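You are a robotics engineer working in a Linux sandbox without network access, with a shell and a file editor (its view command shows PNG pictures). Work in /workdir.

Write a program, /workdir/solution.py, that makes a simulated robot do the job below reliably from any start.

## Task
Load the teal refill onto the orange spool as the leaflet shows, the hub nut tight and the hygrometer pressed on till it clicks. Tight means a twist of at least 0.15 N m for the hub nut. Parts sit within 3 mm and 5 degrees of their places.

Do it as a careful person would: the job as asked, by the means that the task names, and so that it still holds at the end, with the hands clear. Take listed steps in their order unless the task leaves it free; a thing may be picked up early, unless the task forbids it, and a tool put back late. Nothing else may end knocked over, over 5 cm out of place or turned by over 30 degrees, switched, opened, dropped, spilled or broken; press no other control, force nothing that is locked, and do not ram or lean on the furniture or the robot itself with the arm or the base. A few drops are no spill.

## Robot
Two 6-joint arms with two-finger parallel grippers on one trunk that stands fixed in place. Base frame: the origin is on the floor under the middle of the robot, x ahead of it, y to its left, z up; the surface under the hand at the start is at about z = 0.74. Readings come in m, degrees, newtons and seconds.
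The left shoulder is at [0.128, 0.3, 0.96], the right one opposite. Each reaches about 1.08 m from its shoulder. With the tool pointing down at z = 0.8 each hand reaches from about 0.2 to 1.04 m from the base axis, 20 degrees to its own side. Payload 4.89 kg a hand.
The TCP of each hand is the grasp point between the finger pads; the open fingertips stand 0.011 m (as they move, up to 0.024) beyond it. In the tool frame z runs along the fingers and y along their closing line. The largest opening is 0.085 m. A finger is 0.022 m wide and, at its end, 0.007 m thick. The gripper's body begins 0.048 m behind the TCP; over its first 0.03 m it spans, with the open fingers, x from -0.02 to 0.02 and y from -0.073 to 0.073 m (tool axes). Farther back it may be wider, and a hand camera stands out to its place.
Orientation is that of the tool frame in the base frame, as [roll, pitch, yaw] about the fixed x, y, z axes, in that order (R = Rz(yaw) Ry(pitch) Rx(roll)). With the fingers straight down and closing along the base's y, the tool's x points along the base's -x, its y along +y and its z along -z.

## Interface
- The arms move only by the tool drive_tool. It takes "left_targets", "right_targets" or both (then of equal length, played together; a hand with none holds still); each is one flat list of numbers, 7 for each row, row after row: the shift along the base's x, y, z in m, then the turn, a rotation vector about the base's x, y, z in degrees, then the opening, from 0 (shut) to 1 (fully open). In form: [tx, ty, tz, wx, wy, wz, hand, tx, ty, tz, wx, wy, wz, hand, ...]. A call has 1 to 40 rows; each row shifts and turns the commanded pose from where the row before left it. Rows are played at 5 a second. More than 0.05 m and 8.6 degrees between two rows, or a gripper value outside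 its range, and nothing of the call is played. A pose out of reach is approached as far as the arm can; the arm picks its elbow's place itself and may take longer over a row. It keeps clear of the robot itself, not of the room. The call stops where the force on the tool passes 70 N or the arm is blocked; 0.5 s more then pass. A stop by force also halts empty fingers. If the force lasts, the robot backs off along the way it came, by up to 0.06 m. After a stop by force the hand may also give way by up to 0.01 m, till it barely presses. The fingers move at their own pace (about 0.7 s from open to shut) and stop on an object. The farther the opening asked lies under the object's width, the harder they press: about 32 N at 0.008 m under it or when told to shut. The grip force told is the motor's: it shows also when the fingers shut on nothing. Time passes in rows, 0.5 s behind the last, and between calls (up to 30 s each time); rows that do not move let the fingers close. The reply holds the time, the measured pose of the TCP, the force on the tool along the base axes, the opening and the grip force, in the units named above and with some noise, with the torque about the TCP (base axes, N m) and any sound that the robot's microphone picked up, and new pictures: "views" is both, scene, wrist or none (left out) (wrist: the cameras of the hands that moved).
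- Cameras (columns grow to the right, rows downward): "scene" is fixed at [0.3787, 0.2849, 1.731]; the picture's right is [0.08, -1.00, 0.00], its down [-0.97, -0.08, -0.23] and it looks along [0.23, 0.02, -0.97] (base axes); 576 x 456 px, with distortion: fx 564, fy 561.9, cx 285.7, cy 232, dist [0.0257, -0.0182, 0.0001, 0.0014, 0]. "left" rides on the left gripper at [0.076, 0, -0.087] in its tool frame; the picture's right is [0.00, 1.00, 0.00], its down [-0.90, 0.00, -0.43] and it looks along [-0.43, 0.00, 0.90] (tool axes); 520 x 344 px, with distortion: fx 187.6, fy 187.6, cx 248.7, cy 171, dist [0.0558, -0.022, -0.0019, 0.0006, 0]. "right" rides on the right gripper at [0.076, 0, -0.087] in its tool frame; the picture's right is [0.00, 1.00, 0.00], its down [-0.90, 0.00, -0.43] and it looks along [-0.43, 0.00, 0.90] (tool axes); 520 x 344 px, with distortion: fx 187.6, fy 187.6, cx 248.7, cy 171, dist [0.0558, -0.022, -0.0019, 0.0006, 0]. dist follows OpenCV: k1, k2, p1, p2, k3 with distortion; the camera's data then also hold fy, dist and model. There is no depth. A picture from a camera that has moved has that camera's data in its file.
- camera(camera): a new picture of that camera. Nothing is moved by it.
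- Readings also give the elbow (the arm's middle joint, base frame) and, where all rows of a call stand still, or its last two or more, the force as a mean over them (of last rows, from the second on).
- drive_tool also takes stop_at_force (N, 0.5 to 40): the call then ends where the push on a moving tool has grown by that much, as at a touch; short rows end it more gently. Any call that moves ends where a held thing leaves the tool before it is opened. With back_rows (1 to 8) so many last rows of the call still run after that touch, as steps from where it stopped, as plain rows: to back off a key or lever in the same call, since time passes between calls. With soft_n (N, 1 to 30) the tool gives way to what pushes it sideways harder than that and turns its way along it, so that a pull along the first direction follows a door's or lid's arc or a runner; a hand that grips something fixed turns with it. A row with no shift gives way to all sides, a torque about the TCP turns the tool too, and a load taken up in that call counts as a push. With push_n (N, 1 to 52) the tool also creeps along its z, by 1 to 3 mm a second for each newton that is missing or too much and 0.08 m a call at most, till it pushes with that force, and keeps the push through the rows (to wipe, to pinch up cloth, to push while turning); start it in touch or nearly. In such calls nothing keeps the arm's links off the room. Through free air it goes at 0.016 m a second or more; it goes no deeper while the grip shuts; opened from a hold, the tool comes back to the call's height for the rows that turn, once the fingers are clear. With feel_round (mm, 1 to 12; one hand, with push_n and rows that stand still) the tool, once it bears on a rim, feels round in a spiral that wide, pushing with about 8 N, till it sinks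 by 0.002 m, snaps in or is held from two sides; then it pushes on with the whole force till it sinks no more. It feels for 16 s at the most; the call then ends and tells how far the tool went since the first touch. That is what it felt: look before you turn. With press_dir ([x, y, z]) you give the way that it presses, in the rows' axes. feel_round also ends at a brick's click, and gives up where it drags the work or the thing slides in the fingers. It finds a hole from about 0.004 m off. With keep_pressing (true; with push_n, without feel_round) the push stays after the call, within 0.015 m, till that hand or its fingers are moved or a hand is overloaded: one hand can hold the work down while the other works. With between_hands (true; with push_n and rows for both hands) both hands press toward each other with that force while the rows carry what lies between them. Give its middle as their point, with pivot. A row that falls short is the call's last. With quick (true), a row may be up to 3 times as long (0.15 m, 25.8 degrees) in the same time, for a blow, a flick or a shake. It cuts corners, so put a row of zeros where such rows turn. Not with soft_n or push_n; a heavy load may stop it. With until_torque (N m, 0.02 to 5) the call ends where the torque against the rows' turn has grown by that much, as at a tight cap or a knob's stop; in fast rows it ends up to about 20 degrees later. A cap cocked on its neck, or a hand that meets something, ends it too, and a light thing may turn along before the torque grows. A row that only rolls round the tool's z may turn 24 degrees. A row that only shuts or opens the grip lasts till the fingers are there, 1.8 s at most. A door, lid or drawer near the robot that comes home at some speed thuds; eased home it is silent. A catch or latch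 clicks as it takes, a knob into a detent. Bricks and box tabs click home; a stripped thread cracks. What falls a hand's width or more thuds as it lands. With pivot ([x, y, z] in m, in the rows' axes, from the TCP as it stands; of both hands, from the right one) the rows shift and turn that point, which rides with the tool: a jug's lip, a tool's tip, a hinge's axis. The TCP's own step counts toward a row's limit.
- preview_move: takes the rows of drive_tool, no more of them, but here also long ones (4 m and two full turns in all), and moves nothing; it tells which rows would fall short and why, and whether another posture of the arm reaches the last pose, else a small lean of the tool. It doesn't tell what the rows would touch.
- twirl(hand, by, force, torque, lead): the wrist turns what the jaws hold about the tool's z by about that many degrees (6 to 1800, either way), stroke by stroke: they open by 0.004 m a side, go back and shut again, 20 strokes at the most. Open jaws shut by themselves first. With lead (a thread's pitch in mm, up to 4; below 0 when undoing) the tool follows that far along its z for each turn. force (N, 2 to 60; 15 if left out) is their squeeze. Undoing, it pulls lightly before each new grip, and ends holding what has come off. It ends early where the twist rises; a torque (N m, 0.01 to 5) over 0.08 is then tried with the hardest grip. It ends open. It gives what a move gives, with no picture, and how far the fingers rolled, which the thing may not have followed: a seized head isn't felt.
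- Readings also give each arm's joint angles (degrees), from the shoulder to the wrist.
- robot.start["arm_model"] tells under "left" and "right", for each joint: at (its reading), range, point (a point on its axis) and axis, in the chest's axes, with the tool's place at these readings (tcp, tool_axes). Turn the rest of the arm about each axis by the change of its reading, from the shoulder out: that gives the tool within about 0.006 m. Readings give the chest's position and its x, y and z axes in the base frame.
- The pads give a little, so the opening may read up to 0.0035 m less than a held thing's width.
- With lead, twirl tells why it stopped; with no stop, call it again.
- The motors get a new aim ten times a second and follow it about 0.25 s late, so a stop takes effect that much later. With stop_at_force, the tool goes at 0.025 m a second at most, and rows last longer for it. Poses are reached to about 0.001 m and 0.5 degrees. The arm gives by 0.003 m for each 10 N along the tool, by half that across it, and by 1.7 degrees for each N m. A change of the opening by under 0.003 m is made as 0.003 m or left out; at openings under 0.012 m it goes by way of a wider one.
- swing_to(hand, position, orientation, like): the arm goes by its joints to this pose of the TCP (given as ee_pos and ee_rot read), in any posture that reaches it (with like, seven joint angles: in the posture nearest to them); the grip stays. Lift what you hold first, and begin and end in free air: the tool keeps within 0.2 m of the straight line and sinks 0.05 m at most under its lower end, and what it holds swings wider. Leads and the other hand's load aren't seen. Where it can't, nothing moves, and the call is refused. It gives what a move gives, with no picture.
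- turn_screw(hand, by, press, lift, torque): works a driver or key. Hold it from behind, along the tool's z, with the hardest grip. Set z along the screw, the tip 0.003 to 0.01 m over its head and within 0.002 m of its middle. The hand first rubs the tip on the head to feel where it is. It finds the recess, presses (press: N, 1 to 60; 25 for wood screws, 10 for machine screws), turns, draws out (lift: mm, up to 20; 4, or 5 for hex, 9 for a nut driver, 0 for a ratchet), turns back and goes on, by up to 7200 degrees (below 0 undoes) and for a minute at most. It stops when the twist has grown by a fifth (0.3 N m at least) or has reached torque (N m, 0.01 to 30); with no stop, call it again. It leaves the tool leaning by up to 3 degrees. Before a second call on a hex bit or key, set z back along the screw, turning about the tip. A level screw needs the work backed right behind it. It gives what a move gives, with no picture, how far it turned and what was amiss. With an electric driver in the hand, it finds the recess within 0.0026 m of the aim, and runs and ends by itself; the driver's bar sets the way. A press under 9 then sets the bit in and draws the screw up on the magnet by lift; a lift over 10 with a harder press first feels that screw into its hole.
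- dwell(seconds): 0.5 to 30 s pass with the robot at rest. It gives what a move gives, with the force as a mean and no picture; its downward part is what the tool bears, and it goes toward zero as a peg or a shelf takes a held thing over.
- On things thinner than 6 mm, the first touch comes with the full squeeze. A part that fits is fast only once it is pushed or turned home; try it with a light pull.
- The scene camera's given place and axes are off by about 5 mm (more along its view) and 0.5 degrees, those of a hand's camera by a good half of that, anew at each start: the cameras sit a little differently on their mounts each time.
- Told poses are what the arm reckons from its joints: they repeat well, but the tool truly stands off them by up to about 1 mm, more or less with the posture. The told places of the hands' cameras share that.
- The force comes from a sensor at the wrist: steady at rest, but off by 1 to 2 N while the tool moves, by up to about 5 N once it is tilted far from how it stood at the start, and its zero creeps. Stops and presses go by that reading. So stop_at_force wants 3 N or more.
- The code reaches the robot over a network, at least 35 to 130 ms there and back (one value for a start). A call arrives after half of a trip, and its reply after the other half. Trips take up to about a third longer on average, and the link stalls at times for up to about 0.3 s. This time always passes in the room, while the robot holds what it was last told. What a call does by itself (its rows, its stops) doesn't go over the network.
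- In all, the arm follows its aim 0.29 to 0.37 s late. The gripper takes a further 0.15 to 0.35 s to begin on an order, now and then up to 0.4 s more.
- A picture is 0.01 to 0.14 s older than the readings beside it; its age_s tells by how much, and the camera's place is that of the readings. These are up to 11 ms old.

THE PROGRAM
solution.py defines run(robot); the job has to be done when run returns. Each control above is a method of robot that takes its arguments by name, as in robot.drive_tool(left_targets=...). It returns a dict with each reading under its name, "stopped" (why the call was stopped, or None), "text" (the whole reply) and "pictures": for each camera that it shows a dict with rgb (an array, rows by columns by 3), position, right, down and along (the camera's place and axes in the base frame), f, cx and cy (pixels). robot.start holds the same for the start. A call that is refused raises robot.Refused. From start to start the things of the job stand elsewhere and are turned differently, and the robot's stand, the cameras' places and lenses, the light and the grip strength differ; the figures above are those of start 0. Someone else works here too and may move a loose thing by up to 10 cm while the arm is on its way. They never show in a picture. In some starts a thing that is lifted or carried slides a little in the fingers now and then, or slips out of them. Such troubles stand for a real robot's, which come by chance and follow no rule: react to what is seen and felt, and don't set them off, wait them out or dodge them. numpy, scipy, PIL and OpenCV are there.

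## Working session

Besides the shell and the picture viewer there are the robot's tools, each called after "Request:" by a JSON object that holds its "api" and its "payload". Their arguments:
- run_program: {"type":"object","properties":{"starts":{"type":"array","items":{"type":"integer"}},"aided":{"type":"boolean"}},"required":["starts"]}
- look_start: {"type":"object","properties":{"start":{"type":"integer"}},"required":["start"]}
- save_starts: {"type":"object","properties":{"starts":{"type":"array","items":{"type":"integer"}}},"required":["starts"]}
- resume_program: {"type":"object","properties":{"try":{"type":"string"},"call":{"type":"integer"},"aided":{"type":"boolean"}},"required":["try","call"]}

Start 0 reads:
clock: 0.0
left_ee_pos: [0.3546, 0.4336, 1.0788]
left_ee_rot: [-180.0, -0.1, 179.9]
left_force: [0.0, 0.0, 0.0]
left_ft_torque: [0.0, 0.0, 0.0]
left_width: 0.0853
left_grip_force: 0.1
left_joint angles: [-29.6, -32.6, 0.0, 122.2, 89.5, 90.1, -29.7]
left_elbow: [-0.136, 0.3011, 1.3179]
right_ee_pos: [0.5607, -0.0011, 1.0386]
right_ee_rot: [-180.0, 0.1, 180.0]
right_force: [0.0, 0.0, 0.0]
right_ft_torque: [0.0, 0.0, 0.0]
right_width: 0.0853
right_grip_force: 0.0
right_joint angles: [28.1, 21.3, 0.0, 79.9, 101.2, 90.0, 28.1]
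right_elbow: [0.1931, -0.3409, 1.356]
chest position: [0.0, -0.0002, 0.96]
chest axes: [[1.0, 0.0, 0.0], [0.0, 1.0, 0.0], [0.0, 0.0, 1.0]]
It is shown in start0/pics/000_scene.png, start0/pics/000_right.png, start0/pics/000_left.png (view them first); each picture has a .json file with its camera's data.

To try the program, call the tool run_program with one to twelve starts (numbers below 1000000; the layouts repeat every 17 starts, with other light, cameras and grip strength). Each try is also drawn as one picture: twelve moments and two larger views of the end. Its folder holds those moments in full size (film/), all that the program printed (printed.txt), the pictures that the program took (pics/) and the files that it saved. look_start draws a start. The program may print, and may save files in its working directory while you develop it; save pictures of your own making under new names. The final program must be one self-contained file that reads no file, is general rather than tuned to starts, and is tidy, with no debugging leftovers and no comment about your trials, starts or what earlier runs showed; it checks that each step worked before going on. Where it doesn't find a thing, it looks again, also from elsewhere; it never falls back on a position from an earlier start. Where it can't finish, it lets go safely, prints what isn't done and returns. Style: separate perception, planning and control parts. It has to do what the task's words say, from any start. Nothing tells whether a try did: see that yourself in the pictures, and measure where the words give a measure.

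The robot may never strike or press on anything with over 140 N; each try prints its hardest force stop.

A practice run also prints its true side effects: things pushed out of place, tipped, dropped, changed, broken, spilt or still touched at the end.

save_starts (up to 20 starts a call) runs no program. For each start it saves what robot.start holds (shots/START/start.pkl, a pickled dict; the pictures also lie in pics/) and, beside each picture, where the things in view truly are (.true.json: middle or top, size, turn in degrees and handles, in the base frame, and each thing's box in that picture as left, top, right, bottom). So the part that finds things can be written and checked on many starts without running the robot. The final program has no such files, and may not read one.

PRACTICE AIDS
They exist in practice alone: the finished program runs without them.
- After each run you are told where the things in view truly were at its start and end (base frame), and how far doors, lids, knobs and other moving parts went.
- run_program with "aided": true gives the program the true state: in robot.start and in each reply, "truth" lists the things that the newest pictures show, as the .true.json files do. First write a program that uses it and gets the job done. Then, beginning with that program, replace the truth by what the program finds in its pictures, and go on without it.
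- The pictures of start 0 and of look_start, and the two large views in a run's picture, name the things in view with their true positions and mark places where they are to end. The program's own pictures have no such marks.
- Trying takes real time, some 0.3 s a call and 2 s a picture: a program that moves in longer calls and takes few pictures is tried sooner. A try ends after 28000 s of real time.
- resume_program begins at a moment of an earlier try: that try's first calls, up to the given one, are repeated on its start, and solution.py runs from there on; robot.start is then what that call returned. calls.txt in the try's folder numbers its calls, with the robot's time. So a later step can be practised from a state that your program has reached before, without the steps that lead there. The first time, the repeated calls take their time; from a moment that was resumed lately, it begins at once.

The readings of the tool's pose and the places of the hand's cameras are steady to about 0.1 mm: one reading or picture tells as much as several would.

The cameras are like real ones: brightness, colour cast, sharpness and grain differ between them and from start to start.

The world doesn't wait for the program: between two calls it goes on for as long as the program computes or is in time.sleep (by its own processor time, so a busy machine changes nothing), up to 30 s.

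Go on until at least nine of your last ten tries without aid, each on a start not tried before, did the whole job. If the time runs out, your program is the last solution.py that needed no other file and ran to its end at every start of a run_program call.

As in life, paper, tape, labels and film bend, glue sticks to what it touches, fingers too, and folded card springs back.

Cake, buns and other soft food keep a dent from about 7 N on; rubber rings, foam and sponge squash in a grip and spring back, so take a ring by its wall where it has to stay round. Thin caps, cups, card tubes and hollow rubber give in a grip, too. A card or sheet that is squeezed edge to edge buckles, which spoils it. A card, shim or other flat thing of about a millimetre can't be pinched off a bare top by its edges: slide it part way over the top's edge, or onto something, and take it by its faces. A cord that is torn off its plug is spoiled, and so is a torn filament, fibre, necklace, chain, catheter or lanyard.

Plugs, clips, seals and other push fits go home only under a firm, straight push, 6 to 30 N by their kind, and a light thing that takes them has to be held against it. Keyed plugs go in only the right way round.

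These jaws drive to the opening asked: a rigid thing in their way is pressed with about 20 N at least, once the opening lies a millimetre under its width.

```bash
cd /workdir; ls -laR . | head -50; cat start0/pics/*.json; nproc; python3 -V; python3 -c "import cv2, scipy, numpy; print(cv2.__version__, scipy.__version__, numpy.__version__)"
```

```text
.:
total 16
drwxr-xr-x  4 agent agent 4096 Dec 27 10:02 .
drwxr-xr-x 22 root  root  4096 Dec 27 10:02 ..
drwxr-xr-x  2 agent agent 4096 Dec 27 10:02 pics
drwxr-xr-x  3 agent agent 4096 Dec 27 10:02 start0

./pics:
total 8
drwxr-xr-x 2 agent agent 4096 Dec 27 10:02 .
drwxr-xr-x 4 agent agent 4096 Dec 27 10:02 ..

./start0:
total 12
drwxr-xr-x 3 agent agent 4096 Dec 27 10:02 .
drwxr-xr-x 4 agent agent 4096 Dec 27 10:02 ..
drwxr-xr-x 2 agent agent 4096 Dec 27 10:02 pics

./start0/pics:
total 980
drwxr-xr-x 2 agent agent   4096 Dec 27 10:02 .
drwxr-xr-x 3 agent agent   4096 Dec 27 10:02 ..
-rw-r--r-- 1 agent agent    274 Jan  1  1970 000_left.json
-rw-r--r-- 1 agent agent 285946 Jan  1  1970 000_left.png
-rw-r--r-- 1 agent agent    272 Jan  1  1970 000_right.json
-rw-r--r-- 1 agent agent 276720 Jan  1  1970 000_right.png
-rw-r--r-- 1 agent agent    272 Jan  1  1970 000_scene.json
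-rw-r--r-- 1 agent agent 414571 Jan  1  1970 000_scene.png
{"position": [0.2783, 0.4336, 1.166], "right": [0.0009, 1.0, -0.0016], "down": [0.9035, -0.0001, 0.4286], "along": [0.4286, -0.0019, -0.9035], "f": 187.6, "cx": 248.7, "cy": 171.0, "fy": 187.6, "dist": [0.0558, -0.022, -0.0019, 0.0006, 0], "model": "radial", "age_s": 0.049}{"position": [0.4849, -0.0015, 1.1249], "right": [-0.0012, 1.0, -0.002], "down": [0.9024, 0.002, 0.431], "along": [0.431, -0.0013, -0.9024], "f": 187.6, "cx": 248.7, "cy": 171.0, "fy": 187.6, "dist": [0.0558, -0.022, -0.0019, 0.0006, 0], "model": "radial", "age_s": 0.033}{"position": [0.3787, 0.2849, 1.731], "right": [0.0823, -0.9966, 0.0], "down": [-0.9695, -0.08, -0.2315], "along": [0.2307, 0.019, -0.9728], "f": 564.0, "cx": 285.7, "cy": 232.0, "fy": 561.9, "dist": [0.0257, -0.0182, 0.0001, 0.0014, 0], "model": "radial", "age_s": 0.049}2
Python 3.13.15
4.12.0 1.16.1 2.3.5
```

View /workdir/start0/pics/000_scene.png

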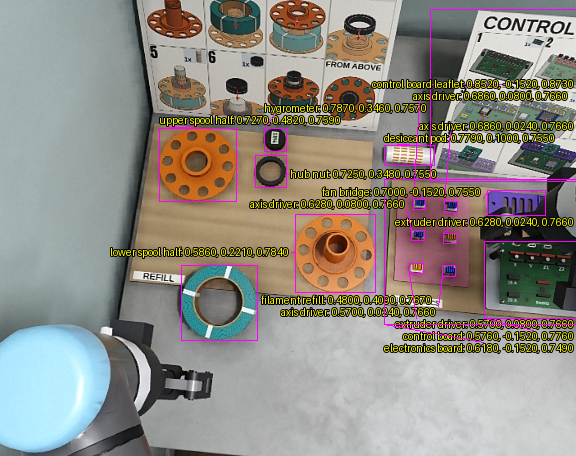

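View /workdir/start0/pics/000_right.png

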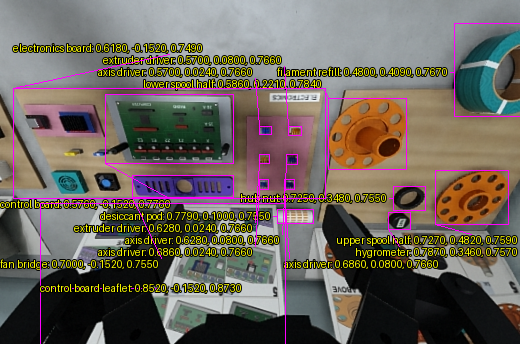

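View /workdir/start0/pics/000_left.png

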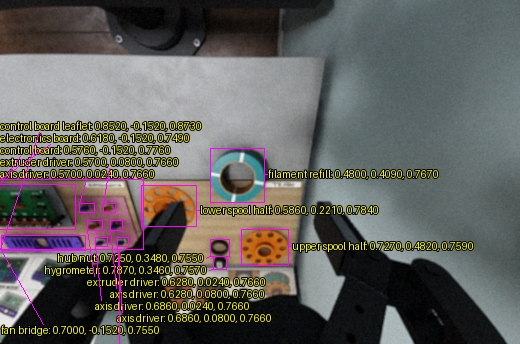

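Request:
{"api": "save_starts", "payload": {"starts": [0,1,2,3,4,5,6,7,8,9,10,11,12,13,14,15,16]}}

```text
shots/0: start.pkl, pics/000_scene.true.json, pics/000_right.true.json, pics/000_left.true.json
shots/1: start.pkl, pics/000_scene.true.json, pics/000_right.true.json, pics/000_left.true.json
shots/2: start.pkl, pics/000_scene.true.json, pics/000_right.true.json, pics/000_left.true.json
shots/3: start.pkl, pics/000_scene.true.json, pics/000_right.true.json, pics/000_left.true.json
shots/4: start.pkl, pics/000_scene.true.json, pics/000_right.true.json, pics/000_left.true.json
shots/5: start.pkl, pics/000_scene.true.json, pics/000_right.true.json, pics/000_left.true.json
shots/6: start.pkl, pics/000_scene.true.json, pics/000_right.true.json, pics/000_left.true.json
shots/7: start.pkl, pics/000_scene.true.json, pics/000_right.true.json, pics/000_left.true.json
shots/8: start.pkl, pics/000_scene.true.json, pics/000_right.true.json, pics/000_left.true.json
shots/9: start.pkl, pics/000_scene.true.json, pics/000_right.true.json, pics/000_left.true.json
shots/10: start.pkl, pics/000_scene.true.json, pics/000_right.true.json, pics/000_left.true.json
shots/11: start.pkl, pics/000_scene.true.json, pics/000_right.true.json, pics/000_left.true.json
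shots/12: start.pkl, pics/000_scene.true.json, pics/000_right.true.json, pics/000_left.true.json
shots/13: start.pkl, pics/000_scene.true.json, pics/000_right.true.json, pics/000_left.true.json
shots/14: start.pkl, pics/000_scene.true.json, pics/000_right.true.json, pics/000_left.true.json
shots/15: start.pkl, pics/000_scene.true.json, pics/000_right.true.json, pics/000_left.true.json
shots/16: start.pkl, pics/000_scene.true.json, pics/000_right.true.json, pics/000_left.true.json
```

```bash
cd /workdir; ls -R shots/0; cat shots/0/pics/000_scene.true.json; echo; python3 -c "
import pickle
d=pickle.load(open('shots/0/start.pkl','rb'))
for k,v in d.items():
    if k=='pictures':
        for c,p in v.items(): print(c,{a:(b.shape if hasattr(b,'shape') else b) for a,b in p.items()})
    else: print(k,repr(v))
"
```

```text
shots/0:
pics
start.pkl

shots/0/pics:
000_left.json
000_left.png
000_left.true.json
000_right.json
000_right.png
000_right.true.json
000_scene.json
000_scene.png
000_scene.true.json
{"time_s": 0.0, "things": [{"name": "lower spool half", "centre": [0.586, 0.221, 0.784], "size": [0.14, 0.14, 0.071], "yaw": 91.0, "tilt": 0, "foot_top_z": [0.749, 0.82], "box": [295, 214, 375, 292]}, {"name": "filament refill", "centre": [0.48, 0.409, 0.767], "size": [0.124, 0.124, 0.04], "yaw": -12.0, "tilt": 6, "foot_top_z": [0.739, 0.794], "box": [181, 265, 257, 340]}, {"name": "upper spool half", "centre": [0.727, 0.482, 0.759], "size": [0.141, 0.141, 0.021], "yaw": -90.0, "tilt": 0, "foot_top_z": [0.749, 0.77], "box": [159, 128, 236, 201]}, {"name": "desiccant pod", "centre": [0.779, 0.1, 0.755], "size": [0.031, 0.031, 0.084], "yaw": -179.0, "tilt": 90, "foot_top_z": [0.737, 0.773], "box": [384, 145, 434, 165]}, {"name": "hub nut", "centre": [0.725, 0.348, 0.755], "size":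 [0.055, 0.055, 0.012], "yaw": -90.0, "tilt": 0, "foot_top_z": [0.749, 0.761], "box": [255, 155, 286, 187]}, {"name": "hygrometer", "centre": [0.787, 0.346, 0.757], "size": [0.039, 0.039, 0.016], "yaw": -178.0, "tilt": 0, "foot_top_z": [0.749, 0.765], "box": [264, 128, 286, 151]}, {"name": "axis driver", "centre": [0.57, 0.024, 0.766], "size": [0.02, 0.015, 0.023], "yaw": 90.0, "tilt": 0, "foot_top_z": [0.754, 0.777], "box": [442, 265, 455, 276]}, {"name": "extruder driver", "centre": [0.628, 0.024, 0.766], "size": [0.02, 0.015, 0.023], "yaw": -90.0, "tilt": 0, "foot_top_z": [0.754, 0.777], "box": [443, 233, 456, 243]}, {"name": "extruder driver", "centre": [0.57, 0.08, 0.766], "size": [0.02, 0.015, 0.023], "yaw": -90.0, "tilt": 0, "foot_top_z": [0.754, 0.777], "box": [409, 263, 423, 273]}, {"name": "axis driver", "centre": [0.628, 0.08, 0.766], "size": [0.02, 0.015, 0.023], "yaw": 90.0, "tilt": 0, "foot_top_z": [0.754, 0.777], "box": [411, 230, 424, 240]}, {"name": "axis driver", "centre": [0.686, 0.024, 0.766], "size": [0.02, 0.015, 0.023], "yaw": -90.0, "tilt": 0, "foot_top_z": [0.754, 0.777], "box": [444, 201, 457, 212]}, {"name": "axis driver", "centre": [0.686, 0.08, 0.766], "size": [0.02, 0.015, 0.023], "yaw": -90.0, "tilt": 0, "foot_top_z": [0.754, 0.777], "box": [413, 199, 425, 209]}, {"name": "control board", "centre": [0.576, -0.152, 0.776], "size": [0.224, 0.13, 0.054], "yaw": -90.0, "tilt": 0, "foot_top_z": [0.749, 0.803], "box": [484, 241, 582, 318]}, {"name": "electronics board", "centre": [0.618, -0.152, 0.749], "size": [0.56, 0.23, 0.018], "yaw": -90.0, "tilt": 0, "foot_top_z": [0.74, 0.757], "box": [384, 179, 582, 324]}, {"name": "fan bridge", "centre": [0.7, -0.152, 0.755], "size": [0.218, 0.048, 0.012], "yaw": -90.0, "tilt": 0, "foot_top_z": [0.749, 0.761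], "box": [487, 190, 545, 215]}, {"name": "control board leaflet", "centre": [0.852, -0.152, 0.873], "size": [0.42, 0.193, 0.265], "yaw": -90.0, "tilt": 0, "foot_top_z": [0.74, 1.005], "box": [430, 9, 583, 181]}]}
stopped None
text 'clock: 0.0\nleft_ee_pos: [0.3546, 0.4336, 1.0788]\nleft_ee_rot: [-180.0, -0.1, 179.9]\nleft_force: [0.0, 0.0, 0.0]\nleft_ft_torque: [0.0, 0.0, 0.0]\nleft_width: 0.0853\nleft_grip_force: 0.1\nleft_joint angles: [-29.6, -32.6, 0.0, 122.2, 89.5, 90.1, -29.7]\nleft_elbow: [-0.136, 0.3011, 1.3179]\nright_ee_pos: [0.5607, -0.0011, 1.0386]\nright_ee_rot: [-180.0, 0.1, 180.0]\nright_force: [0.0, 0.0, 0.0]\nright_ft_torque: [0.0, 0.0, 0.0]\nright_width: 0.0853\nright_grip_force: 0.0\nright_joint angles: [28.1, 21.3, 0.0, 79.9, 101.2, 90.0, 28.1]\nright_elbow: [0.1931, -0.3409, 1.356]\nchest position: [0.0, -0.0002, 0.96]\nchest axes: [[1.0, 0.0, 0.0], [0.0, 1.0, 0.0], [0.0, 0.0, 1.0]]'
clock 0.0
left_ee_pos [0.3546, 0.4336, 1.0788]
left_ee_rot [-180.0, -0.1, 179.9]
left_force [0.0, 0.0, 0.0]
left_ft_torque [0.0, 0.0, 0.0]
left_width 0.0853
left_grip_force 0.1
left_joint angles [-29.6, -32.6, 0.0, 122.2, 89.5, 90.1, -29.7]
left_elbow [-0.136, 0.3011, 1.3179]
right_ee_pos [0.5607, -0.0011, 1.0386]
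right_ee_rot [-180.0, 0.1, 180.0]
right_force [0.0, 0.0, 0.0]
right_ft_torque [0.0, 0.0, 0.0]
right_width 0.0853
right_grip_force 0.0
right_joint angles [28.1, 21.3, 0.0, 79.9, 101.2, 90.0, 28.1]
right_elbow [0.1931, -0.3409, 1.356]
chest position [0.0, -0.0002, 0.96]
chest axes [[1.0, 0.0, 0.0], [0.0, 1.0, 0.0], [0.0, 0.0, 1.0]]
scene {'position': (3,), 'right': (3,), 'down': (3,), 'along': (3,), 'f': 564.0, 'cx': 285.7, 'cy': 232.0, 'fy': 561.9, 'dist': (5,), 'model': 'radial', 'age_s': 0.049, 'rgb': (456, 576, 3)}
right {'position': (3,), 'right': (3,), 'down': (3,), 'along': (3,), 'f': 187.6, 'cx': 248.7, 'cy': 171.0, 'fy': 187.6, 'dist': (5,), 'model': 'radial', 'age_s': 0.033, 'rgb': (344, 520, 3)}
left {'position': (3,), 'right': (3,), 'down': (3,), 'along': (3,), 'f': 187.6, 'cx': 248.7, 'cy': 171.0, 'fy': 187.6, 'dist': (5,), 'model': 'radial', 'age_s': 0.049, 'rgb': (344, 520, 3)}
arm_model {'left': {'at': [-29.6, -32.59, 0.0, 122.19, 89.54, 90.07, -29.71], 'range': [[-170.0, 170.0], [-95.0, 112.0], [0.0, 0.0], [2.0, 164.0], [-66.0, 273.0], [-170.0, 170.0], [-175.0, 175.0]], 'point': [[0.06, 0.42, 0.0], [0.1282, 0.3, 0.0], [0.1282, 0.3, 0.0], [-0.1356, 0.3008, 0.3581], [0.2053, 0.4945, 0.3608], [0.268, 0.3841, 0.3608], [0.3548, 0.4335, 0.2607]], 'axis': [[0.0, 0.0, -1.0], [-0.494, 0.8695, 0.0], [0.0, 0.0, 0.0], [-0.494, 0.8695, 0.0], [0.494, -0.8695, 0.0], [0.8695, 0.494, -0.001], [0.0015, -0.0006, 1.0]], 'slides': [False, False, False, False, False, False, False], 'tcp': [0.3546, 0.4336, 0.1187], 'tool_axes': [[-1.0, 0.0019, 0.0015], [0.0019, 1.0, 0.0006], [-0.0015, 0.0006, -1.0]]}, 'right': {'at': [28.09, 21.26, 0.0, 79.88, 101.21, 90.02, 28.07], 'range': [[-170.0, 170.0], [-95.0, 112.0], [0.0, 0.0], [2.0, 164.0], [-66.0, 273.0], [-170.0, 170.0], [-175.0, 175.0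]], 'point': [[0.06, -0.42, 0.0], [-0.005, -0.2983, 0.0], [-0.005, -0.2983, 0.0], [0.1927, -0.3413, 0.3961], [0.532, -0.1602, 0.3203], [0.4722, -0.0482, 0.3203], [0.5605, -0.0011, 0.2204]], 'axis': [[0.0, 0.0, 1.0], [-0.4708, 0.8822, 0.0], [0.0, 0.0, 0.0], [-0.4708, 0.8822, 0.0], [0.4708, -0.8822, 0.0], [-0.8822, -0.4708, -0.0011], [0.0012, 0.0002, -1.0]], 'slides': [False, False, False, False, False, False, False], 'tcp': [0.5607, -0.001, 0.0784], 'tool_axes': [[-1.0, -0.0003, -0.0012], [-0.0003, 1.0, 0.0002], [0.0012, 0.0002, -1.0]]}}
```

```bash
cd /workdir; mkdir -p v; python3 -c "
import pickle,cv2,numpy as np
ims=[]
for i in range(17):
    d=pickle.load(open(f'shots/{i}/start.pkl','rb'))
    im=d['pictures']['scene']['rgb'][:,:,::-1].copy()
    cv2.putText(im,str(i),(5,440),0,1,(0,0,255),2)
    ims.append(im)
ims.append(ims[0]*0)
for k in range(3):
    s=ims[k*6:k*6+6]
    cv2.imwrite(f'v/m{k}.png',np.vstack([np.hstack(s[:3]),np.hstack(s[3:])]))
cv2.imwrite('v/s0.png',cv2.resize(ims[0],None,fx=2.5,fy=2.5,interpolation=cv2.INTER_CUBIC))
"
```

```text
(no output)
```

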